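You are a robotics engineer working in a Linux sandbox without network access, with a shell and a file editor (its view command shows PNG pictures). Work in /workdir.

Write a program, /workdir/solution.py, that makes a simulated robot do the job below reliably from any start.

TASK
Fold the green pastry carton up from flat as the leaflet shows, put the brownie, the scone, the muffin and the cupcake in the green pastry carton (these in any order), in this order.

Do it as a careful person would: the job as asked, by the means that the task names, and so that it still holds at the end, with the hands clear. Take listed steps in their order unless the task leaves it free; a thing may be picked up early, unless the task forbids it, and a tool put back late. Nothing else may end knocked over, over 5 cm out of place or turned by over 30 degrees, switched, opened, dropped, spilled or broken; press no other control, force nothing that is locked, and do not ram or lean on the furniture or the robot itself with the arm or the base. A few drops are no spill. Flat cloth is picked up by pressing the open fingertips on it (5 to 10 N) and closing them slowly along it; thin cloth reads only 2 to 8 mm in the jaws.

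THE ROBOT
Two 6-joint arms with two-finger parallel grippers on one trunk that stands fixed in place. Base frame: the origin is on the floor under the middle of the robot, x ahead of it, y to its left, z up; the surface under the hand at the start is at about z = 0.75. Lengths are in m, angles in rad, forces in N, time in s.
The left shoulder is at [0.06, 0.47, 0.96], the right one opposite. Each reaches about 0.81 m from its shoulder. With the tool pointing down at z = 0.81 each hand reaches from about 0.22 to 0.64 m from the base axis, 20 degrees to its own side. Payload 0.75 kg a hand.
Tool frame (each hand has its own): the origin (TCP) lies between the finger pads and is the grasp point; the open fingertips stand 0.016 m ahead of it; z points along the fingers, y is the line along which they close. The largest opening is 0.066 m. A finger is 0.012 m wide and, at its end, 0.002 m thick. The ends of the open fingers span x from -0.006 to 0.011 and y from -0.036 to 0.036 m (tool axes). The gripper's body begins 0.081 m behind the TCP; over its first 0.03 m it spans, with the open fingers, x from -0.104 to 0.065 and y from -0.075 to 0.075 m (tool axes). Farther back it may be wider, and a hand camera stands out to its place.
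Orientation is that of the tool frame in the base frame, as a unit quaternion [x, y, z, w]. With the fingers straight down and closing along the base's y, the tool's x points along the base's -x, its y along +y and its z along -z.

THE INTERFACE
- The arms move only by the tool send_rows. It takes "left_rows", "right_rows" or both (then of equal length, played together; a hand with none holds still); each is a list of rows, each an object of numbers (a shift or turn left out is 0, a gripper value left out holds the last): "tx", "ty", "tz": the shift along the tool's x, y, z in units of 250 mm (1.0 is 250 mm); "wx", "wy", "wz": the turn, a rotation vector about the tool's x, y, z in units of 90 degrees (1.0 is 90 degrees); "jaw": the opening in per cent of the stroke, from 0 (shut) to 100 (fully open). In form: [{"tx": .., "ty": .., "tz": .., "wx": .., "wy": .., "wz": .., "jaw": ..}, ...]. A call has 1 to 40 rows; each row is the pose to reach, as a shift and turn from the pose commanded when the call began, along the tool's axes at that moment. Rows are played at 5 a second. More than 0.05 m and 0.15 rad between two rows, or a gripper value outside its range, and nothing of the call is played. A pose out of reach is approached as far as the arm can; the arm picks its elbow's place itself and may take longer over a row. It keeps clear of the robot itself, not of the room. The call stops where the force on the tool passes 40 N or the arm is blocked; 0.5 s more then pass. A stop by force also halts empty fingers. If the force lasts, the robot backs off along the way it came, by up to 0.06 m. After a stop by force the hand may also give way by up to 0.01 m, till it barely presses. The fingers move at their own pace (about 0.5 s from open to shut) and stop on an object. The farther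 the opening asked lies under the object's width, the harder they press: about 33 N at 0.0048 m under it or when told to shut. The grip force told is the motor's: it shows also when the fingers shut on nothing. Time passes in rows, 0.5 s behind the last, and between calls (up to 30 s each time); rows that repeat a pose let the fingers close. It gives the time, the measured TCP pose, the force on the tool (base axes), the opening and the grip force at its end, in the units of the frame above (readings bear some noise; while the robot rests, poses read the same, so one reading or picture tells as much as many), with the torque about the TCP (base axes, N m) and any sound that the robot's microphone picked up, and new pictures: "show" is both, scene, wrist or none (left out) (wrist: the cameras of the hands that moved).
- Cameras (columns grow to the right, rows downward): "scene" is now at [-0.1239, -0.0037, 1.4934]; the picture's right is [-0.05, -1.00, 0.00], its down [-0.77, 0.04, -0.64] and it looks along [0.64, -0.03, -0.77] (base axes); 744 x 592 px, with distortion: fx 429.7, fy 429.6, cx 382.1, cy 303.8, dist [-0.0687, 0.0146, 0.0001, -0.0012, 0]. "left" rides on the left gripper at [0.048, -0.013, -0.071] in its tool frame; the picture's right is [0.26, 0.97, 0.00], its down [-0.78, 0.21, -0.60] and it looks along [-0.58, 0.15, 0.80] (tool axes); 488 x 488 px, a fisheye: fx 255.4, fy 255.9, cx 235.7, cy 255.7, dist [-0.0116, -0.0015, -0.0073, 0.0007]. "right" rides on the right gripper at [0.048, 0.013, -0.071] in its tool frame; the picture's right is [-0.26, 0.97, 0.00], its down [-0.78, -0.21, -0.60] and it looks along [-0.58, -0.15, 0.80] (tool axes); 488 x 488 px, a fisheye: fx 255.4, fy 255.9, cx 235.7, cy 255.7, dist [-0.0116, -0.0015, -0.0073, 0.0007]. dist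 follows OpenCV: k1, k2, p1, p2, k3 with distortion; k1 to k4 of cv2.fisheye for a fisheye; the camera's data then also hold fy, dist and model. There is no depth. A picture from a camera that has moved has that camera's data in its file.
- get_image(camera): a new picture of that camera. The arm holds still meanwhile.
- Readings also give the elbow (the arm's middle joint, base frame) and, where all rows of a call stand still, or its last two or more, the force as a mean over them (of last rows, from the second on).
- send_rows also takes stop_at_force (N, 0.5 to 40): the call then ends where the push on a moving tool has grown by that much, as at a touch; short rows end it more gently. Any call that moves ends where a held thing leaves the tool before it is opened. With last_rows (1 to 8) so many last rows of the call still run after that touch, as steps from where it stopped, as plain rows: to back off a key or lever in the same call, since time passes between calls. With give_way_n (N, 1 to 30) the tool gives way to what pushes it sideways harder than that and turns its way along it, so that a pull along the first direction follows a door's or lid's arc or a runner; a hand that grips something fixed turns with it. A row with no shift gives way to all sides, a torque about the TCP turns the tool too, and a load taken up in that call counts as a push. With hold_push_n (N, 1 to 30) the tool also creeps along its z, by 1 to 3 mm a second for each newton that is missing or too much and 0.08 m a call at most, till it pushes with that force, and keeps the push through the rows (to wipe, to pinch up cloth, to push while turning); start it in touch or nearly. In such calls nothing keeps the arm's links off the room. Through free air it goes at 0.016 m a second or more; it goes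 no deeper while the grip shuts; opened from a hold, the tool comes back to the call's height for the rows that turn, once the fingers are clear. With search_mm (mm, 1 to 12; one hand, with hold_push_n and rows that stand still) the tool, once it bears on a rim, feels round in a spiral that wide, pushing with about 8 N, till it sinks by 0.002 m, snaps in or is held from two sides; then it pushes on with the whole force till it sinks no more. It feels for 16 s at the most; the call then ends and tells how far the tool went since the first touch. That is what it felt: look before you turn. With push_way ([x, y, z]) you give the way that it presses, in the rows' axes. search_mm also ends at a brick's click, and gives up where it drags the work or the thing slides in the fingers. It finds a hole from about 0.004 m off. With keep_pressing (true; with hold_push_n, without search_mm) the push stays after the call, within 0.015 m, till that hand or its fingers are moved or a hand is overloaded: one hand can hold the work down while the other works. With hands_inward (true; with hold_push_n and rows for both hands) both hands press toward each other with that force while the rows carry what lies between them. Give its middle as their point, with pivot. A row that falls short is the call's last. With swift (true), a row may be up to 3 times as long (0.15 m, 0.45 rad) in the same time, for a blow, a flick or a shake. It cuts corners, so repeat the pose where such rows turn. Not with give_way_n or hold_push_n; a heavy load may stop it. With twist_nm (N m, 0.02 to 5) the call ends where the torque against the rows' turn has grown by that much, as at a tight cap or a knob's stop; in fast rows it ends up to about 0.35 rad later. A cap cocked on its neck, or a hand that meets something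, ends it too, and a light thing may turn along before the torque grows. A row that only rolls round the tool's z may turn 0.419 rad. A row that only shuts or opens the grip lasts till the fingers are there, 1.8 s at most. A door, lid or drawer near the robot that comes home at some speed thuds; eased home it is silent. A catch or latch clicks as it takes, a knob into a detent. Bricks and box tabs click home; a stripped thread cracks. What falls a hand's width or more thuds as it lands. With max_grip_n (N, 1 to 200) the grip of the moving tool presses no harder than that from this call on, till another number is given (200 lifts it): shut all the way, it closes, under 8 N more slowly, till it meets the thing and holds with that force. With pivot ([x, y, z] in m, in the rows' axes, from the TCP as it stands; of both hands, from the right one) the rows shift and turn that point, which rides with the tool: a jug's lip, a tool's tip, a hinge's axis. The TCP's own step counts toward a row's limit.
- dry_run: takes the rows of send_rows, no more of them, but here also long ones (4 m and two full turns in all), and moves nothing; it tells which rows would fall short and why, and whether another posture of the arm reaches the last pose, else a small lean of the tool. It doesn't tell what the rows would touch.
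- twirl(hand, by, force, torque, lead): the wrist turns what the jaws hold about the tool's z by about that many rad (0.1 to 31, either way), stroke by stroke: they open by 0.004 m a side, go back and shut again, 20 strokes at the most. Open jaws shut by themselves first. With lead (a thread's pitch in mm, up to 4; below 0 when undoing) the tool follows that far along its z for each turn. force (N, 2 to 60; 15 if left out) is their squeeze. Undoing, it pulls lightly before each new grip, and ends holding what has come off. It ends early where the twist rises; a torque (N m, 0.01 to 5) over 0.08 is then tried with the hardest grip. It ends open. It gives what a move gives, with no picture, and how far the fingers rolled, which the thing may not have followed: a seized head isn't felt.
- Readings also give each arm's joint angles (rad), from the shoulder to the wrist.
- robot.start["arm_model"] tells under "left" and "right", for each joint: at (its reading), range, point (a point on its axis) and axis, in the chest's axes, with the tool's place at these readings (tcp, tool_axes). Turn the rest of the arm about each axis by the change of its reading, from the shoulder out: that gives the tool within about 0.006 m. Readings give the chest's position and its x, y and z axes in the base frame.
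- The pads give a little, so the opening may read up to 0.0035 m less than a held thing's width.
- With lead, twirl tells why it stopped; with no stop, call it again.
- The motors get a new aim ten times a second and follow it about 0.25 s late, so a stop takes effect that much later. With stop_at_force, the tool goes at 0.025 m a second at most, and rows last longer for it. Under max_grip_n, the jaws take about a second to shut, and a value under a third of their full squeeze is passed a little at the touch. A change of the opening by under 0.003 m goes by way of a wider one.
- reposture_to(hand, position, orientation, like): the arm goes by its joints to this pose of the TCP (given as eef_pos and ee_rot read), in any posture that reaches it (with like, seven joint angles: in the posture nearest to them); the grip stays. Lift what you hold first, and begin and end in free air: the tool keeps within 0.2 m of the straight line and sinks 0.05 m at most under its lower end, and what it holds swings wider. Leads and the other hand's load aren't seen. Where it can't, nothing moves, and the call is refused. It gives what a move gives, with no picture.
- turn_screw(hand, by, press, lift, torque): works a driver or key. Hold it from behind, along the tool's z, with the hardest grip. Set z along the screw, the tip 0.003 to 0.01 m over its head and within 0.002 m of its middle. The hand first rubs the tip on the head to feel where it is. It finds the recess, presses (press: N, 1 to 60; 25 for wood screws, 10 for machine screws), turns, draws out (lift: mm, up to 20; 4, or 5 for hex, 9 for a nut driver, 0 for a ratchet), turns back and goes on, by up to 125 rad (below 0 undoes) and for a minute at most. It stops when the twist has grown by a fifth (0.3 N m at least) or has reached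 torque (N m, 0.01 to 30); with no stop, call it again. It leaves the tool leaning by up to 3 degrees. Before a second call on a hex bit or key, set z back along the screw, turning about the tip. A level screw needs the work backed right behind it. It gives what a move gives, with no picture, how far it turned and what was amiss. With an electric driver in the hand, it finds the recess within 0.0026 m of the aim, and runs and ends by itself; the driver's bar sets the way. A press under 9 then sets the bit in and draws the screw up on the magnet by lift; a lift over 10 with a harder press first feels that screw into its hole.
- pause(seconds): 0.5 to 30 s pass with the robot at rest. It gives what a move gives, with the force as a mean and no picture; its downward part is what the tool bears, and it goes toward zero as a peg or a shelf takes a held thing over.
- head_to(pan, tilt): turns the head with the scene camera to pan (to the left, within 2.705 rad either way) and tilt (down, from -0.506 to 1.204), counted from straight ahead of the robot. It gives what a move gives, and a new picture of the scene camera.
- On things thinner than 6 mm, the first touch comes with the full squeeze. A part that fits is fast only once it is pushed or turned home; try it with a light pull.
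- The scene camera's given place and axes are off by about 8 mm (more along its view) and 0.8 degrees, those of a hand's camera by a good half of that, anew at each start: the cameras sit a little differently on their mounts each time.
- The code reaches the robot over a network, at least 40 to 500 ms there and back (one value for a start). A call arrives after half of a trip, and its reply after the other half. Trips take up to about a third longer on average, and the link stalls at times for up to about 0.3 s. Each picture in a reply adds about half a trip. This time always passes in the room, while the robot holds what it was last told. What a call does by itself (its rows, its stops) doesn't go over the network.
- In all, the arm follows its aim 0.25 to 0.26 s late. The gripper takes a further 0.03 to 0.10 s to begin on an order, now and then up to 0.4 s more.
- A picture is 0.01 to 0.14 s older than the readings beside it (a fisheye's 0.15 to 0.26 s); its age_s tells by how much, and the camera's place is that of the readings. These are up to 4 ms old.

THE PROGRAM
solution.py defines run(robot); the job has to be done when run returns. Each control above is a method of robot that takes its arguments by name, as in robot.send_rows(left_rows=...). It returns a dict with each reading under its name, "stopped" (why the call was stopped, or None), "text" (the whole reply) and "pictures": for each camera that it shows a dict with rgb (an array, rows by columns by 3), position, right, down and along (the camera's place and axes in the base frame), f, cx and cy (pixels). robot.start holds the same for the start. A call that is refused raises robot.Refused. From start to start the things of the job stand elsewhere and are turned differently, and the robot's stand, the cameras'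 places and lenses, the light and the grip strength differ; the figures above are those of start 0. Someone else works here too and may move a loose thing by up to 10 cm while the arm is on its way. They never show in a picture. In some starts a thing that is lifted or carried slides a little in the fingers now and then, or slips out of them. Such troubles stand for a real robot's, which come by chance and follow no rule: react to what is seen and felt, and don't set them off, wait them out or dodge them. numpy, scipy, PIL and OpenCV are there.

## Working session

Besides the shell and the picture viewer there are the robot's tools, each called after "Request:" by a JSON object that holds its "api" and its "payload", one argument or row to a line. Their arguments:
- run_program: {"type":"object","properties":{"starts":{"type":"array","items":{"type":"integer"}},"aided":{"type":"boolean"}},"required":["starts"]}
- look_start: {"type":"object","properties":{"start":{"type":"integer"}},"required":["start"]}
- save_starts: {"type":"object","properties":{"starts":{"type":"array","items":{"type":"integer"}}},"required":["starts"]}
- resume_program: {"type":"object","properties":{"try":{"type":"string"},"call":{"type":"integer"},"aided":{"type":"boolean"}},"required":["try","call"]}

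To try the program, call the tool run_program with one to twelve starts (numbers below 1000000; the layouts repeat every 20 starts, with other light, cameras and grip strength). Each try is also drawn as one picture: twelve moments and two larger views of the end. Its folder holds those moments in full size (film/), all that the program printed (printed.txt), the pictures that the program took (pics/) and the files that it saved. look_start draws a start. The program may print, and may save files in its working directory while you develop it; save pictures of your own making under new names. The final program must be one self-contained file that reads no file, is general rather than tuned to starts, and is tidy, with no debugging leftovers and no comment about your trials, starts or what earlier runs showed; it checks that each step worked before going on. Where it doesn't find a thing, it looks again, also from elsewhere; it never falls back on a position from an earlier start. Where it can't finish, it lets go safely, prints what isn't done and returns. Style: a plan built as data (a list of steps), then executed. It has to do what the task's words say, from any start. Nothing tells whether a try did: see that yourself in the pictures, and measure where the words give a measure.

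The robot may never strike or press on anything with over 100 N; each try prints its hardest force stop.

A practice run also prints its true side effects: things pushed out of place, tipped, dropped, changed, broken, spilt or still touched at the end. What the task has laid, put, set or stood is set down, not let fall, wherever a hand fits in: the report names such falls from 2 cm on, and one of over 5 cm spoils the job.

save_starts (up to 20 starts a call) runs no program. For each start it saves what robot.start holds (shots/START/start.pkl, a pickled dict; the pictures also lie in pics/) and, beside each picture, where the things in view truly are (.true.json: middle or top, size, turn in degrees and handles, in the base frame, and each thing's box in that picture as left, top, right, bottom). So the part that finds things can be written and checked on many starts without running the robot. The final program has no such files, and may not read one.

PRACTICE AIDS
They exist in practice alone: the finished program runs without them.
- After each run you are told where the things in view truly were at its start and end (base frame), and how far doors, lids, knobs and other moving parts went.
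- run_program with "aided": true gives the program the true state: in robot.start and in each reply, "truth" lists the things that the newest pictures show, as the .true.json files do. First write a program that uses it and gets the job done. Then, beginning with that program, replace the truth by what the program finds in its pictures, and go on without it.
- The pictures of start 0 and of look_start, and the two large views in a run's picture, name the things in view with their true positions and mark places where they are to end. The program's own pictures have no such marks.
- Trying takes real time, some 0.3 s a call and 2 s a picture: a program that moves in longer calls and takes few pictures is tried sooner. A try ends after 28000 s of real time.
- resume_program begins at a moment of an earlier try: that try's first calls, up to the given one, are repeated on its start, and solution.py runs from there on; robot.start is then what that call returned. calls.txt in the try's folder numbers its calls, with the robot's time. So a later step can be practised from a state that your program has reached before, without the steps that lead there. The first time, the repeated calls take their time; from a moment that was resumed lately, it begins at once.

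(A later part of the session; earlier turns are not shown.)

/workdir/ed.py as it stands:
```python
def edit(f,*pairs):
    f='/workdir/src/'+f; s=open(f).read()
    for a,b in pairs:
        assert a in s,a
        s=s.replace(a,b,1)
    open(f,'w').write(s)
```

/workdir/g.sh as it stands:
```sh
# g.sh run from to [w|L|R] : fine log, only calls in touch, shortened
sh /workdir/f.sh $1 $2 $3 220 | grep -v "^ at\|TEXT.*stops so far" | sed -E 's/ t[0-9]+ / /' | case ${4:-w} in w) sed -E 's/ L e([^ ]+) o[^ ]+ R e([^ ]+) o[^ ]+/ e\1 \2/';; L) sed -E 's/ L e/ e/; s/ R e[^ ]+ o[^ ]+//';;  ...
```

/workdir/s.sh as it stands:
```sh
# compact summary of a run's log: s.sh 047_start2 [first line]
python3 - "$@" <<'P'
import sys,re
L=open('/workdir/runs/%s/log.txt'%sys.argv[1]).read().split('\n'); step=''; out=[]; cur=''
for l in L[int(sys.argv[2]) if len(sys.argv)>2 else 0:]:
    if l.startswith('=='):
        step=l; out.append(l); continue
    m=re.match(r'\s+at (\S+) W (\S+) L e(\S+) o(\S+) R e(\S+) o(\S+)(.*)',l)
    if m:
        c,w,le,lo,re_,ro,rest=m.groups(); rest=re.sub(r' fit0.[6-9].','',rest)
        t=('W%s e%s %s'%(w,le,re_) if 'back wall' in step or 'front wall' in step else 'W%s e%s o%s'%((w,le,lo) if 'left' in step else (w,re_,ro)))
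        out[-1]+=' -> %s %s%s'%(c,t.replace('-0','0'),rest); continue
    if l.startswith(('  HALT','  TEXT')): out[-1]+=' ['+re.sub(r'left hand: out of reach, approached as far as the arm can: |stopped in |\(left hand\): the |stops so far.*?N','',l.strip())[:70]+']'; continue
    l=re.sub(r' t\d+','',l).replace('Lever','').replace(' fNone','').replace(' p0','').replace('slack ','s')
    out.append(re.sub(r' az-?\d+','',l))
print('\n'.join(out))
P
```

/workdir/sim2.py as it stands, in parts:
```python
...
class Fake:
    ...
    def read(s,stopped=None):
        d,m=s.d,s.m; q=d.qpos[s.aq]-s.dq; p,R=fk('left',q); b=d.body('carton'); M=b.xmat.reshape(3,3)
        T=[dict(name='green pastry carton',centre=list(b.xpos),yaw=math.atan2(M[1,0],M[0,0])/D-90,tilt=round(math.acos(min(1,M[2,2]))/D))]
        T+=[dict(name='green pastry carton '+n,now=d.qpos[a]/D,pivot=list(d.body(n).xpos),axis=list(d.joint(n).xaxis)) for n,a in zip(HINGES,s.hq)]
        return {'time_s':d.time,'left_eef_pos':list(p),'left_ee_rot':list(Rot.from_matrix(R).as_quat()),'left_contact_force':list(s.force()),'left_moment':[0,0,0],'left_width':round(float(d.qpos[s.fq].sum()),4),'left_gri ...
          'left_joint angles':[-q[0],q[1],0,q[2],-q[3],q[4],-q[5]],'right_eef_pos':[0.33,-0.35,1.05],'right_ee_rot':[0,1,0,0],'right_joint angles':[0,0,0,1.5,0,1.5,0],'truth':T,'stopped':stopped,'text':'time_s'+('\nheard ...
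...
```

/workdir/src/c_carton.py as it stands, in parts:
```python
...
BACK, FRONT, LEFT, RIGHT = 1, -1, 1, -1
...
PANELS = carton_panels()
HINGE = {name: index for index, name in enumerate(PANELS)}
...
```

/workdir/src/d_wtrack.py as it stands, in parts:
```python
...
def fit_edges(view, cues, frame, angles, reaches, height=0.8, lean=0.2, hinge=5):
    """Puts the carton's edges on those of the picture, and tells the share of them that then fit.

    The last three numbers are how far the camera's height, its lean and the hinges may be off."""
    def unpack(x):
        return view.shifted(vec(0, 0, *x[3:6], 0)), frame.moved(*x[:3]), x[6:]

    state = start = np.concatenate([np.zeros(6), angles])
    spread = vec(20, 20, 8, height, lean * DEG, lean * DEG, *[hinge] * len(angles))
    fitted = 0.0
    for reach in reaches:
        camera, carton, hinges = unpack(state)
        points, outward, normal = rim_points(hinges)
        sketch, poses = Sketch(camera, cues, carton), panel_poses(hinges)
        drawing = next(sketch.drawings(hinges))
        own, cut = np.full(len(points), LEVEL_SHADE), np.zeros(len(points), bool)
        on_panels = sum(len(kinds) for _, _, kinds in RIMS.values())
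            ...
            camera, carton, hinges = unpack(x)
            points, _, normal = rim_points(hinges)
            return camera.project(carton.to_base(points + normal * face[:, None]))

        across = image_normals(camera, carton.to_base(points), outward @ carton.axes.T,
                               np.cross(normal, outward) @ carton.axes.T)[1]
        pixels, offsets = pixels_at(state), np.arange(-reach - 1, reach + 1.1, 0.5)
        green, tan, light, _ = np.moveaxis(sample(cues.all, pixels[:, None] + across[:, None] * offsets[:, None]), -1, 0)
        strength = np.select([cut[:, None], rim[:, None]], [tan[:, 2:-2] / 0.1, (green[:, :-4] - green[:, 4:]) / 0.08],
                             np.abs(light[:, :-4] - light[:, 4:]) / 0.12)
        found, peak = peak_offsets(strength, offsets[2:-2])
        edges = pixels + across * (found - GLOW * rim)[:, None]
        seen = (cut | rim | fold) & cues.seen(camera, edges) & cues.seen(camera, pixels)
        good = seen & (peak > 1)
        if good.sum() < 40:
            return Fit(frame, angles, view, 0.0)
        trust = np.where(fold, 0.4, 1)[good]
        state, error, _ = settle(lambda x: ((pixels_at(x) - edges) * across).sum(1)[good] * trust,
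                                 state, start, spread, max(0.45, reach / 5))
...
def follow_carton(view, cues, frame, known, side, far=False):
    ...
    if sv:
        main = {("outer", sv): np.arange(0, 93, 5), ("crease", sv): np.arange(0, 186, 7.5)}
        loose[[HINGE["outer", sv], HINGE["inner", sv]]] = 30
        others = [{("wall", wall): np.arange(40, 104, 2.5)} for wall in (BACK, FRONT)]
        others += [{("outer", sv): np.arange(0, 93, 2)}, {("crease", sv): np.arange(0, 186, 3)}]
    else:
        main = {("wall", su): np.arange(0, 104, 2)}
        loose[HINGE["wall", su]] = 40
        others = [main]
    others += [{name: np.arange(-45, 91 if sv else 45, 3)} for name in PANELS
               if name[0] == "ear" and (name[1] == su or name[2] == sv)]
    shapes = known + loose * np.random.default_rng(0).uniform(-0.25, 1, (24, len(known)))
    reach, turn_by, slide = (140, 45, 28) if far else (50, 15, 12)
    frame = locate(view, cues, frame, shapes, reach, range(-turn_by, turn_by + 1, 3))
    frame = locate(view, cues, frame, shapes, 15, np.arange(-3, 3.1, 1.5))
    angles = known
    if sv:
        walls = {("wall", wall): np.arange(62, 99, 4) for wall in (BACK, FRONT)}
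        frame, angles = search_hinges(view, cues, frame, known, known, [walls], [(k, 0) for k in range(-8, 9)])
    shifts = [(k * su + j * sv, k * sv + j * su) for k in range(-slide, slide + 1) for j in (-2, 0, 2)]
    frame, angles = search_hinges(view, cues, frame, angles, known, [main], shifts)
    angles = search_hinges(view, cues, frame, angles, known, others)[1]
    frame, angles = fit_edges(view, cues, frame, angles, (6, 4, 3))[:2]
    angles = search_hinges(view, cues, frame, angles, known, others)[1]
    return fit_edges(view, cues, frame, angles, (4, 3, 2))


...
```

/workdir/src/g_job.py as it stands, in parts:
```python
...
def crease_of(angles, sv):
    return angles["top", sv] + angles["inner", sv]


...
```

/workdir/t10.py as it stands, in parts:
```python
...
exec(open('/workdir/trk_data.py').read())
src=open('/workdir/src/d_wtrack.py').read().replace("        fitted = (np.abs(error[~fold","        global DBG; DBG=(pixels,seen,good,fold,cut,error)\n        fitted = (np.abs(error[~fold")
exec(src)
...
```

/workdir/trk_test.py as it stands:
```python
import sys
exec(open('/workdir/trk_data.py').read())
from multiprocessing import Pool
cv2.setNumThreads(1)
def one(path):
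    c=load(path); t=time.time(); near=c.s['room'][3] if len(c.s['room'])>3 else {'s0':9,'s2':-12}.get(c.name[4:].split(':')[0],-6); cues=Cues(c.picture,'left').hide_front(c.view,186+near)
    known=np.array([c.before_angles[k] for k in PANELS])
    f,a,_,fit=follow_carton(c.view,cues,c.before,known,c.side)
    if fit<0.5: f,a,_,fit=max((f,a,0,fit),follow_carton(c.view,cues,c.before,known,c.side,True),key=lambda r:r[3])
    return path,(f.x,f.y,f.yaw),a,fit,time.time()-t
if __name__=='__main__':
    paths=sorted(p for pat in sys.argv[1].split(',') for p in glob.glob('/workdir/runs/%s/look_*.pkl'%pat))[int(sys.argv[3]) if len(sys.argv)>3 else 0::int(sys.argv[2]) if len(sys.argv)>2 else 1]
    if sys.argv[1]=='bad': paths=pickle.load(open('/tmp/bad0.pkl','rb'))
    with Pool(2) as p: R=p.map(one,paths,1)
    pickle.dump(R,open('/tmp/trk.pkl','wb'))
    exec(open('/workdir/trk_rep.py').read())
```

View /workdir/v/a.png

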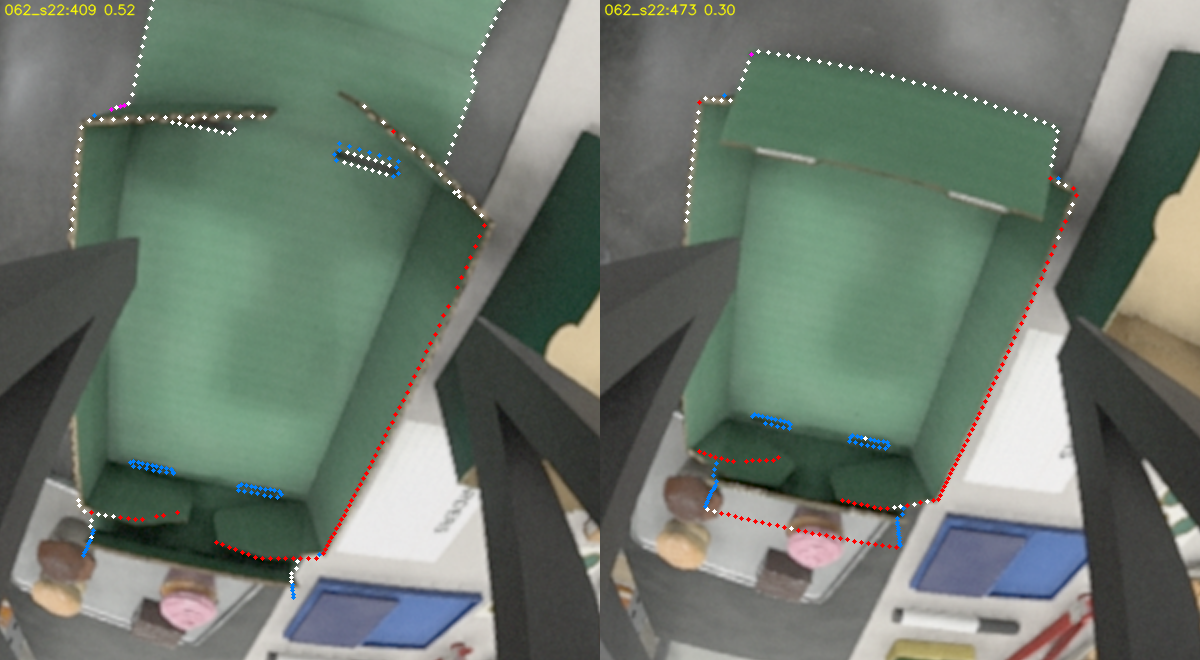

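```bash
cd /workdir; python3 - <<'E'
from ed import edit
edit('d_wtrack.py',
('''        strength = np.select([cut[:, None], rim[:, None]], [tan[:, 2:-2] / 0.1, (green[:, :-4] - green[:, 4:]) / 0.08],
                             np.abs(light[:, :-4] - light[:, 4:]) / 0.12)
''','''        fades = (green[:, :-4] - green[:, 4:]) / 0.08
        flutes = tan[:, 2:-2] / 0.1 + 0.6 * np.pad(fades, ((0, 0), (2, 0)))[:, :-2] * (outside == 0)[:, None]
        strength = np.select([cut[:, None], rim[:, None]], [flutes, fades], np.abs(light[:, :-4] - light[:, 4:]) / 0.12)
'''),
('*[hinge] * len(angles))','*np.broadcast_to(hinge, len(angles)))'),
('''        others = [main]
''','''        others = [{("wall", su): np.arange(0, 31, 2.5), ("ear", su, end): np.arange(0, 34, 3)}
                  for end in (LEFT, RIGHT) if known[HINGE["wall", su]] < 15] + [main]
'''),
('''    frame, angles = fit_edges(view, cues, frame, angles, (6, 4, 3))[:2]
''','''    spread = [0.5 if sv and name[0] != "wall" and name[-1] != sv else 5 for name in PANELS]
    frame, angles = fit_edges(view, cues, frame, angles, (6, 4, 3), hinge=spread)[:2]
'''),
('''    return fit_edges(view, cues, frame, angles, (4, 3, 2))
''','''    return fit_edges(view, cues, frame, angles, (4, 3, 2), hinge=spread)
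'''))
s=open('trk_test.py').read()
s=s.replace("    f,a,_,fit=follow","""    if c.side[1]:
        for k in PANELS:
            if k[0]=='ear': known[HINGE[k]]=min(known[HINGE[k]],88)
            if k[0] in('top','inner') and k[1]!=c.side[1] and 60<crease_of(c.before_angles,k[1])<120: known[HINGE[k]]=crease_of(c.before_angles,k[1])/2
            if c.stroke=='RollOver' and k[0]!='wall' and k[-1]==c.side[1]: known[HINGE[k]]=90
    f,a,_,fit=follow""",1)
open('trk_test.py','w').write(s)
E
time OMP_NUM_THREADS=1 python3 trk_test.py '062*' | cut -c1-130
```

```text
062_s22:379 (0, -1) fit 0.69 {'crease': 8.7} Lever(0,-101 az-90 gap32 a
062_s22:386 (0, 1) fit 0.69 {'wall+1e': 4.3} Carry(337,96,0 -1)
062_s22:472 (0, 1) fit 0.50 {} Lever(0,101 az90 gap20 a25
062_s22:473 (0, 1) fit 0.51 {} Lever(0,101 az90 gap20 a25
062_s22:476 (0, 1) fit 0.56 {'crease': 8.0} Lever(0,101 az90 gap20 a25
062_s22:481 (0, 1) fit 0.58 {} Carry(301,96,0 1)
062_s22:486 (0, 1) fit 0.46 {'ear-1+1e': -7.4} Carry(350,96,0 1)
062_s22:487 (0, 1) fit 0.68 {'v': -2.8} Carry(350,96,0 1)
062_s22:494 (0, 1) fit 0.54 {'v': -5.3, 'ear-1+1e': -8.7, 'outer': -7.1, 'crease': 11.1} Lever(-61,0 az180 gap22 a6
062_s22:495 (0, 1) fit 0.62 {'v': -2.5, 'ear-1+1e': -8.7} Lever(-61,0 az180 gap22 a6
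062_s22:502 (0, 1) fit 0.52 {'v': -2.7, 'ear-1+1e': -8.7, 'outer': -4.5, 'crease': 7.8} Lever(-61,0 az180 gap22 a8
062_s22:503 (0, 1) fit 0.59 {'ear-1+1e': -8.7} Lever(-61,0 az180 gap22 a8
062_s22:506 (0, 1) fit 0.50 {'v': -4.0, 'ear-1+1e': -8.7, 'outer': -6.8, 'crease': 11.1} Lever(-61,0 az180 gap22 a8
062_s22:507 (0, 1) fit 0.56 {'ear-1+1e': -8.7, 'crease': 7.4} Lever(-61,0 az180 gap22 a8
062_s22:527 (0, 1) fit 0.48 {'crease': -14.6} RollOver
062_s22:528 (0, 1) fit 0.55 {} RollOver
062_s22:533 (0, 1) fit 0.49 {'crease': -10.6} Press
062_s22:534 (0, 1) fit 0.59 {'crease': -9.0} Press
062_s22:551 (0, -1) fit 0.90 {'crease': -12.4} RollOver
062_s22:570 (0, -1) fit 0.90 {'wall+1e': 5.5} RollOver
062_s22:602 (0, -1) fit 0.90 {'crease': -9.2} RollOver
062_s22:618 (0, -1) fit 0.90 {'crease': -9.1} RollOver
062_s22:634 (0, -1) fit 0.90 {'crease': -9.3} RollOver
062_s23:283 (0, -1) fit 0.75 {'ear+1-1e': -8.5, 'ear-1-1e': -8.8, 'crease': 7.4} Lever(0,-101 az-90 gap20 a
062_s23:384 (0, 1) fit 0.68 {'crease': 7.4} Lever(0,101 az90 gap21 a28
062_s23:389 (0, 1) fit 0.67 {'v': 2.5} Carry(307,251,0 -1)
062_s23:417 (0, 1) fit 0.75 {'crease': -16.0} RollOver
062_s23:452 (0, -1) fit 0.97 {'crease': -11.6} RollOver
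062_s23:460 (0, -1) fit 0.94 {'crease': -11.9} Carry(284,192,0 1)
062_s30:27 (1, 0) fit 0.73 {'wall+1': 23.4, 'ear+1-1': -8.5} Lever(77,-98 az-90 gap5 a3
062_s30:31 (1, 0) fit 0.75 {'wall+1': 15.8} Drag(398,201,-32 )
062_s30:39 (1, 0) fit 0.76 {'wall+1': 14.7} Lever(61,0 az0 gap21 a16 r
062_s30:101 (-1, 0) fit 0.89 {'wall-1': -5.8} Lever(61,0 az0 gap45 a84 r
062_s30:309 (0, 1) fit 0.71 {'ear+1+1e': -9.8} Lever(0,101 az90 gap20 a24
062_s30:316 (0, 1) fit 0.77 {'ear+1+1e': -11.2} Lever(61,0 az0 gap22 a72 r
062_s30:323 (0, 1) fit 0.81 {'ear+1+1e': -11.1} Lever(-61,0 az180 gap22 a6
062_s30:372 (0, -1) fit 0.81 {'crease': -8.9} RollOver
062_s34:25 (1, 0) fit 0.80 {'wall+1': 12.0} Lever(77,98 az90 gap5 a2 r
062_s34:73 (-1, 0) fit 0.82 {'wall-1': -4.0} Lever(61,0 az0 gap45 a79 r
062_s34:350 (0, 1) fit 0.81 {'ear+1+1e': 13.3, 'ear-1+1e': 13.3} Lever(0,101 az90 gap20 a23
062_s34:358 (0, 1) fit 0.79 {'ear+1+1e': 13.5, 'ear-1+1e': 13.5} Lever(0,101 az90 gap31 a47
062_s34:363 (0, 1) fit 0.77 {'ear+1+1e': 8.7} Carry(394,37,0 -1)
062_s34:371 (0, 1) fit 0.72 {'crease': 7.9} Lever(0,101 az90 gap30 a46
062_s34:424 (0, 1) fit 0.82 {'crease': -7.9} RollOver
062_s34:425 (0, -1) fit 1.00 {'outer': 4.2} RollOver
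062_s34:507 (0, -1) fit 0.99 {'crease': -9.2} Press
062_s34:510 (0, -1) fit 0.92 {'outer': -8.8, 'crease': -12.4} Press
062_s34:515 (0, -1) fit 0.82 {'v': -2.9} Carry(345,8,0 -1)
277 cases 48 flagged; time 1.4 fit [0.46 0.6  0.78]
u 0.0~0.6 | v -0.2~0.7 | yaw -0.0~0.2 | wall 0.3~1.1 | ear 0.3~0.7 | walle 0.0~0.5 | eare -0.1~0.8 | outer 0.0~1.7 | crease -0.7~3
real	3m10.249s
user	6m3.699s
sys	0m8.773s
```

```bash
cd /workdir; sh s.sh 062_start30 | cut -c1-200
```

```text
== find the flat carton #0 t0 real 0
 #13 calibrate left [ 0.   0.1 -0.4 -2.7  1.5 -1.6] [-5.6 -2.1  3.8] at [414.2 197.6 -24.7]
  shares 76 83 72 64 69 65 70 58 70 68
  cal [ 0.   0.1 -0.4 -2.7  1.5 -1.6] [-5.6 -2.1  3.8] carton 414.2 197.6 -24.7 true 421.0 205.2 -23.3 room 540 436 -80 -8
== raise the back wall #13 t37 real 57 -> 414,198,-25 W-1/2 e1/2 1/0
 #14 (77,-98 gap5 a1 r40) s29 -> 415,199,-25 W0/2 e-2/2 3/0
 #20 (77,-98 gap5 a3 r40) s29 -> 430,201,-32 W23/3 e-2/1 9/-1 W+1=0 E+1-1=17
 #27 Drag(398,201,-32 ) s71 -> 400,203,-32 W16/1 e-4/2 11/0 W+1=0
 #31 (61,0 gap21 a16 r37 p14) s26 -> 400,204,-32 W14/1 e-4/2 11/0 W+1=1
 #39 (61,-121 gap21 a15 r35 p14) s49 -> 397,206,-31 W20/1 e0/3 26/1
 #47 (61,0 gap22 a20 r37 p14) s29 -> 395,207,-31 W41/0 e-1/3 30/2
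 #55 (61,0 gap30 a41 r34 f141 p14) s29 -> 374,218,-30 W56/-2 e-1/4 24/0
 #64 Carry(374,210,0 1) s70 -> 359,210,-0 W56/-1 e1/4 24/0
 #69 (61,0 gap38 a56 r34 f154) s34 -> 352,211,-1 W73/-1 e0/4 0/1
 #78 (61,0 gap45 a73 r34 f162) s33 -> 346,211,-1 W84/1 e-16/4 -10/2
 #86 Carry(374,211,0 1) s109 -> 373,210,-0 W84/1 e-16/4 -10/-1
 #91 (61,0 gap45 a84 r34 f165) s34 -> 367,209,-0 W87/1 e-17/4 -13/-1
== raise the front wall #100 t291 real 450 -> 366,208,-0 W86/-5 e-16/1 -13/2 W-1=0
 #101 (-77,98 gap5 a1 r40) s6 -> 370,211,2 W86/0 e-16/15 -13/1
 #108 Carry(418,211,0 1) s88 -> 417,210,-0 W85/-2 e-15/17 -13/1
 #113 (-61,121 gap21 a7 r35) s29 -> 416,209,-0 W85/21 e-14/17 -13/1
 #121 (-61,0 gap23 a21 r37) s28 -> 418,210,-0 W85/35 e-13/17 -13/1
 #129 (-61,0 gap28 a35 r34 f136) s35 -> 425,209,-1 W85/64 e-14/10 -13/0
 #137 (-61,0 gap44 a64 r34 f162) s33 -> 432,209,-1 W87/81 e-13/-6 -13/-10
 #146 (-61,0 gap45 a81 r34 f164) s25 -> 435,208,-1 W87/86 e-12/-19 -13/-20
== fold in the left back ear #154 t446 real 690 -> 436,209,-1 W86/86 e-18/-20 o3/-3/0
 #155 Carry(400,209,0 -1) s99 -> 400,210,0 W85/86 e-18/-20 o2/-3/2
 #160 EarSweep s33 [HALT row 12 held thing left the tool;] -> 407,191,-3 W74/85 e76/-20 o1/-1/0
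== fold in the left front ear #168 t488 real 750
 #168 EarSweep s30 -> 404,184,-4 W72/76 e76/78 o1/-1/0
== fold in the right back ear #174 t510 real 781 -> 404,184,-3 W72/76 e-10/-16 o1/-1/0
 #175 EarSweep s35 -> 406,188,-3 W69/77 e78/-16 o1/-2/0
== fold in the right front ear #181 t537 real 820
 #181 EarSweep s18 -> 406,189,-4 W69/76 e78/78 o0/-1/0
== crease the right inner wall #187 t560 real 852
 #187 (0,-148 gap21 a-1 r36) s37 [HALT row 20 held thing left the tool;] -> 408,190,-4 W72/76 e78/79 o1/0/1
 #194 (0,-148 gap21 a0 r36) s36 -> 406,199,-5 W79/80 e79/78 o0/3/14
 #201 (0,-148 gap21 a17 r26 f80) s45 -> 406,200,-5 W83/84 e79/79 o0/2/12 O+1=0
 #208 (0,-148 gap21 a7 r36) s46 [HALT row 1 held thing left the tool;] -> 408,210,-5 W84/85 e79/79 o0/3/23 O+1=0
 #217 (0,-148 gap21 a26 r26 f80) s53 -> 408,214,-4 W86/86 e79/79 o-2/0/44 O+1=0
 #225 (0,-148 gap27 a44 r18) s60 -> 408,218,-4 W86/85 e78/78 o-1/46/38 O+1=0
== raise the right end wall #233 t692 real 1048
 #233 (0,-101 gap10 a-1 r46) s44 -> 408,219,-4 W85/84 e78/78 o26/45/39 O+1=0
 #241 (0,-101 gap20 a26 r42 f118) s42 -> 410,228,-5 W67/70 e85/78 o60/27/40 O+1=0
== crease the left inner wall #249 t741 real 1129 -> 409,228,-5 W72/67 e74/77 o2/-2/0
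 #250 Carry(409,164,0 -1) s85 -> 410,166,-0 W72/86 e74/77 o2/-2/0
 #255 (0,148 gap21 a-2 r36) s31 -> 423,150,2 W77/85 e72/78 o1/1/11
 #262 (0,148 gap21 a13 r26 f80) s47 -> 423,148,1 W74/86 e70/78 o1/3/16
 #269 (0,148 gap21 a18 r26 f80) s48 -> 425,148,1 W74/85 e69/78 o0/2/21
 #276 (0,148 gap21 a23 r26 f80) s49 [HALT row 3 held thing left the tool;] -> 426,142,-0 W74/85 e67/78 o0/0/35
 #285 (0,148 gap27 a35 r18) s61 -> 425,138,-0 W77/85 e67/76 o1/47/38
== raise the left end wall #293 t872 real 1346
 #293 (0,101 gap10 a1 r46) s24 -> 428,138,1 W74/82 e76/77 o24/48/39
 #301 (0,101 gap20 a24 r42 f118) s22 -> 427,135,1 W72/67 e75/80 o62/34/40
== stand the back wall upright #309 t922 real 1425
 #309 (61,0 gap22 a72 r6 f91) s15 -> 425,136,1 W86/68 e75/83 87/83
== stand the front wall upright #316 t941 real 1453
 #316 (-61,0 gap22 a68 r6 f91) s56 -> 429,137,1 W86/86 e75/83 87/87
== roll the left end over and lock it #323 t961 real 1482
 #323 RollOver s94 [TEXT #341 ['heard: click, click']] -> 428,134,1 W87/85 e84/84 o88/88/82
== roll the right end over and lock it #343 t1001 real 1549 -> 427,135,1 W86/86 e91/91 o56/22/43
 #344 Carry(399,159,0 -1) s116 -> 399,155,-0 W87/89 e91/91 o58/24/39
 #349 RollOver s29 [TEXT #367 ['heard: click, click']] -> 402,160,-1 W87/88 e91/90 o88/88/82
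== slide the carton up to the platter #369 t1066 real 1641
 #371 find_pastries [] carton 402,160,-1 cupcake [  75. -307.] true [  68. -310.] foot4 tilt0; muffin [ -18. -293.] true [ -21. -294.] foot4 tilt0; scone [ -30. -382.] true [ -36. -383.] foot4 tilt0; 
 #372 Carry(350,34,0 -1) s100 -> 353,36,0 W87/89 e90/90 o86/93/84
== put the cupcake in the carton #377 t1098 real 1677
 #388 calibrate right [ 0.   1.  -1.  -2.6  0.5 -0.8] [ 2.8 -3.6  6.2] at [371.4  39.4   0.5]
 #389 find_close right 9.2 cupcake [ 111. -188.] true [ 111. -187.] foot4 tilt0
 #394 take  right yaw30 lean23 w33.9 g5.6
 #395 find_carton_past 2.7 w33.9 g5.4
 #402 set_down True yaw21 at [29. 42.]
 #402 find_close right 1.6 cupcake [30. 43.] true [31. 44.] foot2 tilt0
  shares 79 82 96 71 79 65 46 80 95 65 44
== put the muffin in the carton #402 t1176 real 1787
 #403 find_close right 4.0 muffin [  23. -169.] true [  22. -170.] foot4 tilt0
 #408 take  right yaw41 lean23 w35.3 g5.5
 #409 find_carton_past 2.0 w35.3 g5.4
 #413 set_down False yaw11 at [-24.  42.]
 #414 find_carton_past 0.6 w35.3 g5.3
 #417 set_down False yaw11 at [-24.  42.]
 #418 find_carton_past 0.6 w35.3 g5.8
 #421 set_down False yaw11 at [-24.  42.]
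 #422 find_carton_past 0.5 w35.3 g5.6
 #425 set_down False yaw11 at [-24.  42.]
 #426 find_carton_past 0.4 w35.3 g5.6
 #429 set_down False yaw11 at [-24.  42.]
 #430 find_carton_past 0.5 w35.3 g5.6 [HALT the place in the carton cannot be reached]
 #438 set_down True yaw41 at [  23.  -171.5]
 #440 find_pastries [] carton 351,38,1 cupcake [32. 45.] true [31. 44.] foot2 tilt0; muffin [  25. -168.] true [  24. -170.] foot4 tilt0; scone [   8. -258.] true [   6. -259.] foot4 tilt0; brownie [ 
 #441 find_close right 1.5 muffin [  25. -169.] true [  24. -170.] foot4 tilt0
 #446 take  right yaw21 lean30 w33.9 g5.2
 #447 find_carton_past 1.0 w33.9 g5.2
 #454 set_down True yaw1 at [-24.  42.]
 #454 find_close right 3.5 muffin [-21.  44.] true [-21.  46.] foot2 tilt0
  shares 80 70 78 80 72 76 53
== put the scone in the carton #454 t1294 real 1942
 #455 find_close right 2.7 scone [   9. -261.] true [   6. -259.] foot4 tilt0
 #460 take  right yaw41 lean0 w37.1 g5.6
 #461 find_carton_past 2.4 w37.1 g5.4
 #468 set_down True yaw1 at [-24. -42.]
 #468 find_close right 0.0 scone [-24. -42.] true [-25. -42.] foot2 tilt0
  shares 87
== put the brownie in the carton #468 t1326 real 1986
 #469 find_close right 5.2 brownie [  98. -277.] true [  94. -276.] foot4 tilt0
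 #474 take  right yaw80 lean0 w36.0 g6.0
 #475 find_carton_past 1.8 w36.0 g5.3
 #482 set_down True yaw1 at [ 29. -42.]
 #482 find_close right 2.5 brownie [ 31. -42.] true [ 32. -42.] foot2 tilt0
  shares 44
== check that all pastries are in the carton #482 t1361 real 2036
 #484 find_pastries [] carton 353,37,1 cupcake [32. 44.] true [31. 44.] foot2 tilt0; muffin [-24.  46.] true [-21.  46.] foot2 tilt0; scone [-22. -42.] true [-25. -42.] foot2 tilt0; brownie [ 36. -42.
end #484 real 2042
```

```bash
cd /workdir; sh s.sh 062_start34 | cut -c1-200 | sed -n '/crease the right/,$p'
```

```text
== crease the right inner wall #189 t478 real 758
 #189 (0,-148 gap21 a-0 r36) s2 [HALT row 20 held thing left the tool;] -> 390,135,-6 W70/80 e69/75 o0/0/2 O+1=0
 #196 (0,-148 gap21 a2 r36) s4 -> 394,138,-8 W70/84 e69/75 o0/2/21 O+1=0
 #203 (0,-148 gap21 a23 r26 f80) s9 [HALT row 3 held thing left the tool;] -> 395,143,-8 W70/85 e70/75 o-1/3/26 O+1=0
 #211 (0,-148 gap21 a28 r26 f80) s14 [HALT row 2 held thing left the tool;] -> 395,146,-8 W70/84 e69/75 o0/1/27 O+1=0
 #220 (0,-148 gap21 a28 r26 f80) s15 [HALT row 2 held thing left the tool;] -> 395,147,-8 W70/85 e69/75 o0/0/29 O+1=0
 #229 (0,-148 gap21 a29 r26 f80) s16 [HALT row 1 held thing left the tool;] -> 396,149,-7 W70/85 e69/75 o-1/1/30 O+1=0
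 #238 (0,-148 gap21 a31 r26 f80) s17 [HALT row 1 held thing left the tool;] -> 396,154,-7 W70/85 e70/75 o0/1/32 O+1=0
 #247 (0,-148 gap21 a33 r26 f80) s21 [HALT row 3 held thing left the tool;] -> 396,159,-7 W70/85 e69/75 o0/0/35 O+1=0
 #255 (0,-148 gap27 a35 r18) s28 -> 395,163,-8 W72/85 e69/71 o0/49/36 O+1=-0
== raise the right end wall #263 t642 real 1004
 #263 (0,-101 gap10 a0 r46) s54 -> 396,164,-9 W71/80 e70/74 o23/49/38 O+1=0
 #271 (0,-101 gap20 a23 r42 f118) s51 -> 396,166,-9 W66/70 e74/72 o63/23/45 E-1-1=80 O+1=1
== crease the left inner wall #279 t686 real 1080 -> 395,164,-9 W69/66 e75/77 o2/-2/0
 #280 Carry(395,60,0 -1) s78 -> 398,62,-0 W69/84 e75/77 o2/-2/-1
 #285 (0,148 gap21 a-3 r36) s30 [HALT row 1 held thing left the tool;] -> 412,44,4 W74/84 e70/77 o2/5/9
 #295 (0,148 gap21 a13 r26 f80) s47 -> 413,40,3 W73/84 e68/78 o1/2/15
 #302 (0,148 gap21 a18 r26 f80) s51 -> 415,38,3 W73/84 e67/78 o0/2/28
 #309 (0,148 gap21 a30 r26 f80) s54 [HALT row 1 held thing left the tool;] -> 416,33,2 W76/84 e66/78 o0/2/30
 #318 (0,148 gap21 a32 r26 f80) s60 -> 416,29,2 W75/85 e64/78 o-1/2/39
 #325 (0,148 gap27 a41 r18) s69 -> 413,23,2 W75/84 e66/75 o1/39/50
== raise the left end wall #333 t820 real 1309
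 #333 (0,101 gap10 a1 r46 p-14) s19 -> 414,23,2 W75/82 e77/78 o23/50/38
 #341 (0,101 gap20 a23 r42 f118 p-14) s15 [HALT out of reach] -> 414,20,2 W76/78 e90/91 o47/44/38 E+1+1=77 E-1+1=78
 #350 (0,101 gap31 a47 r42 f118 p-14) s2 [HALT out of reach] -> 414,17,3 W76/77 e91/91 o48/45/37 E+1+1=77 E-1+1=78
 #358 Carry(394,37,0 -1) s49 -> 397,39,-0 W76/84 e84/86 o46/43/38
 #363 (0,101 gap30 a46 r42 f118 p-14) s31 -> 396,31,0 W69/69 e85/86 o59/43/40
== stand the back wall upright #371 t913 real 1454
 #371 Carry(372,55,0 -1) s74 -> 375,53,-0 W69/85 e82/86 83/86
 #376 (61,0 gap22 a69 r6 f91) s27 -> 372,52,-0 W83/84 e82/86 87/86
 #383 (61,0 gap22 a83 r6 f99) s30 -> 370,51,-1 W83/84 e82/86 86/87
== stand the front wall upright #390 t958 real 1523
 #390 (-61,0 gap22 a84 r6 f91) s10 -> 374,51,-1 W83/85 e82/86 87/86
 #397 (-61,0 gap22 a85 r6 f99) s14 -> 379,52,-0 W83/85 e81/87 86/86
== roll the left end over and lock it #404 t991 real 1567
 #404 RollOver s70 [TEXT #422 ['heard: click, click']] -> 377,49,-1 W84/85 e84/84 o88/86/81 C+1=180
== roll the right end over and lock it #424 t1025 real 1618 -> 378,49,-1 W84/85 e90/90 o59/24/39 fit1.00
 #425 Carry(370,137,0 -1) s78 -> 372,140,-0 W85/89 e92/93 o55/22/45 OFF-0,-3
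 #430 RollOver s30 -> 376,146,-0 W89/88 e92/93 o62/55/51
 #451 RollOver s54 [HALT row 4 force on the tool passed i] -> 378,135,-0 W89/89 e92/93 o59/56/53 fit1.00
 #467 RollOver s42 [HALT row 4 force on the tool passed i] -> 381,124,-0 W90/90 e92/93 o60/55/52
 #483 RollOver s32 -> 382,130,-1 W90/92 e92/87 o89/86/81 C-1=179
 #502 Press s47 [TEXT #505 ['heard: click, click']] -> 382,130,-1 W90/91 e92/87 o88/88/82
== slide the carton up to the platter #507 t1192 real 1856
 #509 find_pastries [] carton 382,130,-1 cupcake [  84. -376.] true [  76. -377.] foot4 tilt0; muffin [  68. -286.] true [  63. -288.] foot4 tilt0; scone [ -20. -302.] true [ -26. -301.] foot4 tilt0; 
 #510 Carry(345,8,0 -1) s84 -> 346,6,-0 W90/92 e90/90 o92/94/85 OFF-1,3
== put the cupcake in the carton #515 t1221 real 1891
 #526 calibrate right [ 0.   1.5 -1.4 -4.7 -3.  -0.2] [-1.5 -2.8  4.2] at [381.8   7.8   0.9]
 #527 find_close right 11.2 cupcake [ 109. -262.] true [ 107. -258.] foot4 tilt0
 #532 take  right yaw50 lean8 w34.3 g5.7
 #533 find_carton_past 2.8 w34.3 g5.5
 #540 set_down True yaw11 at [-24.  42.]
 #540 find_close right 5.2 cupcake [-19.  40.] true [-16.  42.] foot2 tilt0
  shares 91 78 93 72 100 78 55 87 72 75 98
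== put the muffin in the carton #540 t1298 real 2000
 #541 find_close right 7.6 muffin [  96. -169.] true [  95. -168.] foot4 tilt0
 #546 take  right yaw41 lean0 w37.8 g5.5
 #547 find_carton_past 1.7 w38.1 g5.8
 #554 set_down True yaw21 at [-24. -42.]
 #554 find_close right 1.8 muffin [-22. -41.] true [-21. -43.] foot2 tilt0
  shares 95
== put the scone in the carton #554 t1324 real 2040
 #555 find_close right 4.9 scone [   6. -181.] true [   6. -180.] foot4 tilt0
 #560 take  right yaw41 lean0 w36.4 g4.8
 #561 find_carton_past None w36.4 g4.8
 #562 find_carton_past 1.8 w36.4 g4.7
 #566 set_down False yaw11 at [ 29. -42.]
 #567 find_carton_past 0.7 w36.4 g5.2
 #571 set_down False yaw11 at [ 29. -42.]
 #572 find_carton_past 0.4 w36.4 g4.6
 #575 set_down False yaw11 at [ 29. -42.]
 #576 find_carton_past 0.5 w36.4 g4.6
 #579 set_down False yaw11 at [ 29. -42.]
 #580 find_carton_past 0.3 w36.4 g4.6 [HALT the place in the carton cannot be reached]
 #588 set_down True yaw41 at [   5.5 -179.5]
 #590 find_pastries [] carton 347,5,1 cupcake [-18.  41.] true [-16.  42.] foot2 tilt0; muffin [-22. -42.] true [-21. -43.] foot2 tilt0; scone [  10. -181.] true [  10. -182.] foot4 tilt0; brownie [  
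 #591 find_close right 1.0 scone [   9. -182.] true [  10. -182.] foot4 tilt0
 #596 take  right yaw41 lean0 w36.7 g4.6
 #597 find_carton_past 26.7 w36.7 g4.4
 #598 find_carton_past 26.2 w36.7 g5.2
 #599 find_carton_past None w36.7 g4.3
 #600 find_carton_past 0.9 w36.7 g4.8
 #607 set_down True yaw11 at [ 29. -42.]
 #607 find_close right 2.7 scone [ 31. -43.] true [ 33. -43.] foot2 tilt0
  shares 26 34 48 37 38 40 35 35 24 44
== put the brownie in the carton #607 t1438 real 2219
 #608 find_close right 5.6 brownie [  18. -273.] true [  17. -269.] foot4 tilt0
 #613 take  right yaw102 lean23 w36.0 g5.0
 #614 find_carton_past None w36.0 g6.2
 #615 find_carton_past 3.3 w36.0 g5.4
 #618 set_down False yaw1 at [29. 42.]
 #619 find_carton_past 0.6 w36.0 g5.4
 #622 set_down False yaw1 at [29. 42.]
 #623 find_carton_past 0.2 w36.0 g5.3
 #626 set_down False yaw1 at [29. 42.]
 #627 find_carton_past 0.2 w36.0 g5.1
 #631 set_down False yaw1 at [29. 42.]
 #632 find_carton_past 0.2 w36.0 g5.6 [HALT the place in the carton cannot be reached]
 #640 set_down True yaw102 at [  22.1 -273.7]
 #642 find_pastries [] carton 343,5,1 cupcake [-18.  40.] true [-16.  42.] foot2 tilt0; muffin [-20. -42.] true [-21. -43.] foot2 tilt0; scone [ 36. -43.] true [ 33. -43.] foot2 tilt0; brownie [  25. 
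 #643 find_close right 1.5 brownie [  24. -269.] true [  21. -269.] foot4 tilt0
 #648 take  right yaw16 lean16 w36.4 g5.2
 #649 find_carton_past 1.3 w36.4 g5.1
 #656 set_down True yaw11 at [29. 42.]
 #656 find_close right 5.6 brownie [34. 39.] true [32. 39.] foot2 tilt0
  shares 32 40 42 45 50 40 34
== check that all pastries are in the carton #656 t1548 real 2389
 #658 find_pastries [] carton 343,4,1 cupcake [-13.  41.] true [-16.  42.] foot2 tilt0; muffin [-20. -41.] true [-21. -43.] foot2 tilt0; scone [ 36. -42.] true [ 33. -43.] foot2 tilt0; brownie [37. 40
end #658 real 2396
```

```bash
cd /workdir; cat f.sh; sh g.sh 062_start30 403 417 | cut -c1-110; echo; sh g.sh 062_start34 555 567| cut -c1-110; echo;  sh g.sh 062_start34 608 619| cut -c1-110; sh s.sh 062_start23 | sed -n '/slide the/,$p' | cut -c1-120
```

```text
# usage: f.sh run from to   (fine log, compact)
awk -v a=$2 -v b=$3 '{n=$1; sub(/#/,"",n); if ($1=="TEXT") {n=$2; sub(/#/,"",n)}; if (n+0>0) cur=n+0; if (cur>=a && cur<=b) print}' /workdir/runs/$1/fine.txt | grep -v "TEXT #[0-9]* \['stops so far: [0-9]*, the hardest at [0-9]* N'\]" | sed 's/  */ /g; s/\[ /[/g; s/ \]/]/g; s/\.\([] ]\)/\1/g' | cut -c1-${4:-150}
 #403 n8 [54 -189.5 68.6] [11.9 -138.6 68.9] w66.1 g0 F6,8,-4 W 87/89 e?/? ?/? c3,1,-1
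 #403 find_close right 4.0 muffin [23 -169] true [22 -170] foot4 tilt0
 #404 n1 [50 -190.4 67.7] [7.6 -139.7 67.9] w66.1 g0 F7,6,-4 W 87/89 e?/? ?/? c3,1,-1
 #405 n3 [50 -189 55.5] [7.1 -138.8 55.3] w66.1 g0 F1,1,4 W 87/89 e?/? ?/? c3,1,-1
 #406 n5 [48.8 -188.6 22.3] [6 -138.3 22.5] w66.1 g0 F2,-0,4 W 87/89 e90/? ?/? c3,1,-1
 #407 n6 [38.6 -179.6 20.5] [14.7 -151.2 20.4] w37.1 g6 F1,0,4 W 87/89 e90/? ?/? c3,1,-1
 #408 n5 [37.5 -178 79] [14.8 -150.9 79.1] w35.3 g6 F0,1,-6 W 87/89 e?/? ?/? c3,1,-1
 #408 take right yaw41 lean23 w35.3 g5.5
 #409 n17 [-20.3 23 78.5] [-20.2 58.3 78.4] w35.3 g5 F-6,-18,1 W 87/89 e90/90 ?/90 c3,0,-1
 sight 0.80
 #409 find_carton_past 2.0 w35.3 g5.4
 #410 n3 [-15.6 23.1 72.3] [-21.4 57.9 71.9] w35.3 g5 F8,21,-3 W 87/89 e90/90 ?/90 c2,-2,-1
 #411 n5 [-13.3 25.3 57.4] [-19.5 60.1 57.6] w35.3 g6 F1,2,4 W 87/89 e90/90 ?/90 c2,-2,-1
 #412 n3 [-13.3 25.9 44.3] [-19.4 60.7 44.6] w35.3 g6 F0,0,3 W 87/89 e90/90 ?/90 c2,-2,-1
 #413 n4 [-13.9 23.9 77.4] [-19.7 58.7 77.4] w35.3 g5 F0,3,-6 W 87/89 e90/90 ?/90 c2,-2,-1
 #413 set_down False yaw11 at [-24 42]
 #414 n5 [-14.3 23.8 77.6] [-20.1 58.7 77.5] w35.3 g5 F2,5,-6 W 87/89 e90/90 ?/90 c2,-2,-1
 sight 0.70
 #414 find_carton_past 0.6 w35.3 g5.3
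 #415 n2 [-14 24.3 80.1] [-20.2 59.1 80] w35.3 g6 F-4,-8,-2 W 87/89 e90/90 ?/90 c2,-2,-1
 #416 n5 [-14.3 27.2 59.2] [-20.6 61.9 59.6] w35.3 g5 F0,0,2 W 87/89 e90/90 ?/90 c2,-2,-1
 #417 n3 [-13.6 24.6 79.6] [-19.4 59.4 79.5] w35.3 g6 F1,2,-7 W 87/89 e90/90 ?/90 c2,-2,-1
 #417 set_down False yaw11 at [-24 42]

 #555 n6 [32.8 -202.5 68] [-9.7 -151.8 67.7] w66.1 g0 F8,8,-3 W 90/92 e?/? ?/? c-0,3,-1
 #555 find_close right 4.9 scone [6 -181] true [6 -180] foot4 tilt0
 #556 n1 [28.3 -205.9 67.8] [-14.1 -155.2 67.6] w66.1 g0 F8,7,-3 W 90/92 e?/? ?/? c-0,3,-1
 #557 n4 [26.9 -205.3 41.6] [-15.8 -154.7 41.9] w66.1 g0 F1,2,3 W 90/92 e?/? ?/? c-0,3,-1
 #558 n4 [28.1 -206.1 13.6] [-14.5 -155.6 13.6] w66.1 g0 F2,2,4 W 90/92 e?/? ?/? c-0,3,-1
 #559 n6 [16.8 -196.8 12.3] [-6.6 -168.9 12.3] w36.4 g5 F-4,-3,3 W 90/92 e?/? ?/? c-0,3,-1
 #560 n5 [19.3 -197 65] [-4.1 -169.1 64.9] w36.4 g5 F-1,-0,-6 W 90/92 e?/? ?/? c-0,3,-1
 #560 take right yaw41 lean0 w36.4 g4.8
 #561 n12 [31.7 -61.2 66.1] [25.6 -25.3 66.1] w36.4 g5 F-11,-14,0 W 90/92 e90/? ?/90 c-0,3,-1
 sight 0.26
 #561 find_carton_past None w36.4 g4.8
 #562 n5 [31.6 -60.9 72.1] [25.4 -25.1 71.9] w36.4 g5 F1,1,-5 W 90/92 e90/90 ?/? c-0,3,-1
 sight 0.34
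 #562 find_carton_past 1.8 w36.4 g4.7
 #563 n2 [30.6 -58.5 76.5] [24.1 -22.6 76.4] w36.4 g5 F12,16,-3 W 90/92 e90/90 ?/? c-1,4,-1
 #564 n6 [30.9 -58 49.8] [24.5 -22.2 49.9] w36.4 g5 F1,2,3 W 90/92 e90/90 ?/? c-1,4,-1
 #565 n3 [31.5 -57.3 36.3] [25.1 -21.5 36.4] w36.4 g5 F2,3,3 W 90/92 e90/90 ?/? c-1,4,-1
 #566 n4 [30.8 -60.8 76.2] [24.7 -24.9 76.1] w36.4 g5 F-0,-0,-6 W 90/92 e90/90 ?/? c-1,4,-1
 #566 set_down False yaw11 at [29 -42]
 #567 n5 [30.8 -60.9 77.9] [24.6 -25 77.8] w36.4 g5 F1,0,-5 W 90/92 e90/90 ?/? c-1,4,-1
 sight 0.48
 #567 find_carton_past 0.7 w36.4 g5.2

 #608 n11 [54.6 -257.5 74.2] [-9.7 -270.4 73.5] w65.5 g0 F8,3,-4 W 90/92 e?/? ?/? c-1,4,-1
 #608 find_close right 5.6 brownie [18 -273] true [17 -269] foot4 tilt0
 #609 n1 [50.1 -263.4 69.7] [-14.1 -276.4 69.4] w65.5 g0 F9,4,-3 W 90/92 e?/? ?/? c-1,4,-1
 #610 n4 [50 -264.4 35.3] [-14.3 -277 34.9] w65.5 g0 F1,1,3 W 90/92 e?/? ?/? c-1,4,-1
 #611 n4 [49.3 -264.1 11.6] [-14.9 -277 11.4] w65.5 g0 F1,2,4 W 90/92 e?/? ?/? c-1,4,-1
 #612 n6 [34.1 -267.8 10.1] [-1.9 -274.8 10.3] w36.7 g6 F-1,0,3 W 90/92 e?/? ?/? c-1,4,-1
 #613 n5 [36.1 -269.4 70.3] [0.7 -276.1 70.5] w36.0 g5 F-2,-1,-6 W 90/92 e?/? ?/? c-1,4,-1
 #613 take right yaw102 lean23 w36.0 g5.0
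 #614 n33 [31.7 21.2 65.2] [31.8 57.2 64.8] w36.0 g6 F-7,-16,0 W 90/92 e90/? 90/? c-1,4,-1
 sight 0.32
 #614 find_carton_past None w36.0 g6.2
 #615 n5 [30.3 22.4 74.5] [30.2 58.4 74.2] w36.0 g5 F5,6,-4 W 90/92 e90/? 90/? c-1,4,-1
 sight 0.40
 #615 find_carton_past 3.3 w36.0 g5.4
 #616 n2 [30.6 23 78.2] [30.7 59 78] w36.0 g5 F11,20,-2 W 90/92 e90/? 90/? c2,4,-1
 #617 n6 [31.8 25.7 49.9] [31.6 61.7 49.9] w36.0 g5 F0,0,2 W 90/92 e90/? 90/? c2,4,-1
 #618 n4 [31.4 24.2 80.7] [31.3 60.2 80.4] w36.0 g6 F0,-0,-6 W 90/92 e90/? 90/? c2,4,-1
 #618 set_down False yaw1 at [29 42]
 #619 n5 [31.7 24.7 82.5] [31.5 60.7 82.3] w36.0 g5 F-1,0,-5 W 90/92 e90/? 90/? c2,4,-1
 sight 0.42
 #619 find_carton_past 0.6 w36.0 g5.4
== slide the carton up to the platter #452 t1082 real 1730
 #454 find_pastries [] carton 312,234,0 cupcake [  38. -212.] true [  34. -212.] foot4 tilt0; muffin [ -52. -234.] true 
 #455 Carry(284,192,0 1) s44 -> 283,191,-0 W90/89 e93/93 o88/86/81 C-1=179
== put the cupcake in the carton #460 t1109 real 1762
 #461 find_close left 2.5 cupcake [  67. -168.] true [  66. -169.] foot4 tilt0
 #466 take  left yaw-40 lean0 w34.2 g5.0
 #467 find_carton_past 8.2 w34.2 g5.3
 #474 set_down True yaw-0 at [-24. -42.]
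 #474 find_close left 1.5 cupcake [-23. -42.] true [-14. -43.] foot2 tilt0
  shares 52
== put the muffin in the carton #474 t1139 real 1801
 #475 find_close left 3.0 muffin [ -31. -191.] true [ -21. -191.] foot4 tilt0
 #480 take  left yaw-40 lean0 w37.4 g4.9
 #481 find_carton_past 7.1 w37.4 g4.7
 #488 set_down True yaw-10 at [ 29. -42.]
 #488 find_close left 1.0 muffin [ 29. -43.] true [ 29. -42.] foot2 tilt0
  shares 95
== put the scone in the carton #488 t1165 real 1839
 #489 find_close left 3.8 scone [  -2. -279.] true [   1. -278.] foot4 tilt0
 #494 take  left yaw-40 lean8 w36.4 g4.9
 #495 find_carton_past 0.2 w36.4 g5.0
 #502 set_down True yaw-0 at [-24.  42.]
 #502 find_close left 2.7 scone [-22.  43.] true [-20.  44.] foot2 tilt0
  shares 88
== put the brownie in the carton #502 t1193 real 1876
 #503 find_close left 2.7 brownie [  87. -254.] true [  88. -256.] foot4 tilt0
 #508 take  left yaw286 lean16 w36.5 g5.0
 #509 find_carton_past 0.8 w36.5 g4.5
 #516 set_down True yaw10 at [29. 42.]
 #516 find_close left 6.5 brownie [35. 45.] true [34. 45.] foot2 tilt0
  shares 66
== check that all pastries are in the carton #516 t1220 real 1907
 #518 find_pastries [] carton 284,191,-0 cupcake [-12. -43.] true [-14. -43.] foot2 tilt0; muffin [ 31. -44.] true [ 29.
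end #518 real 1912
```

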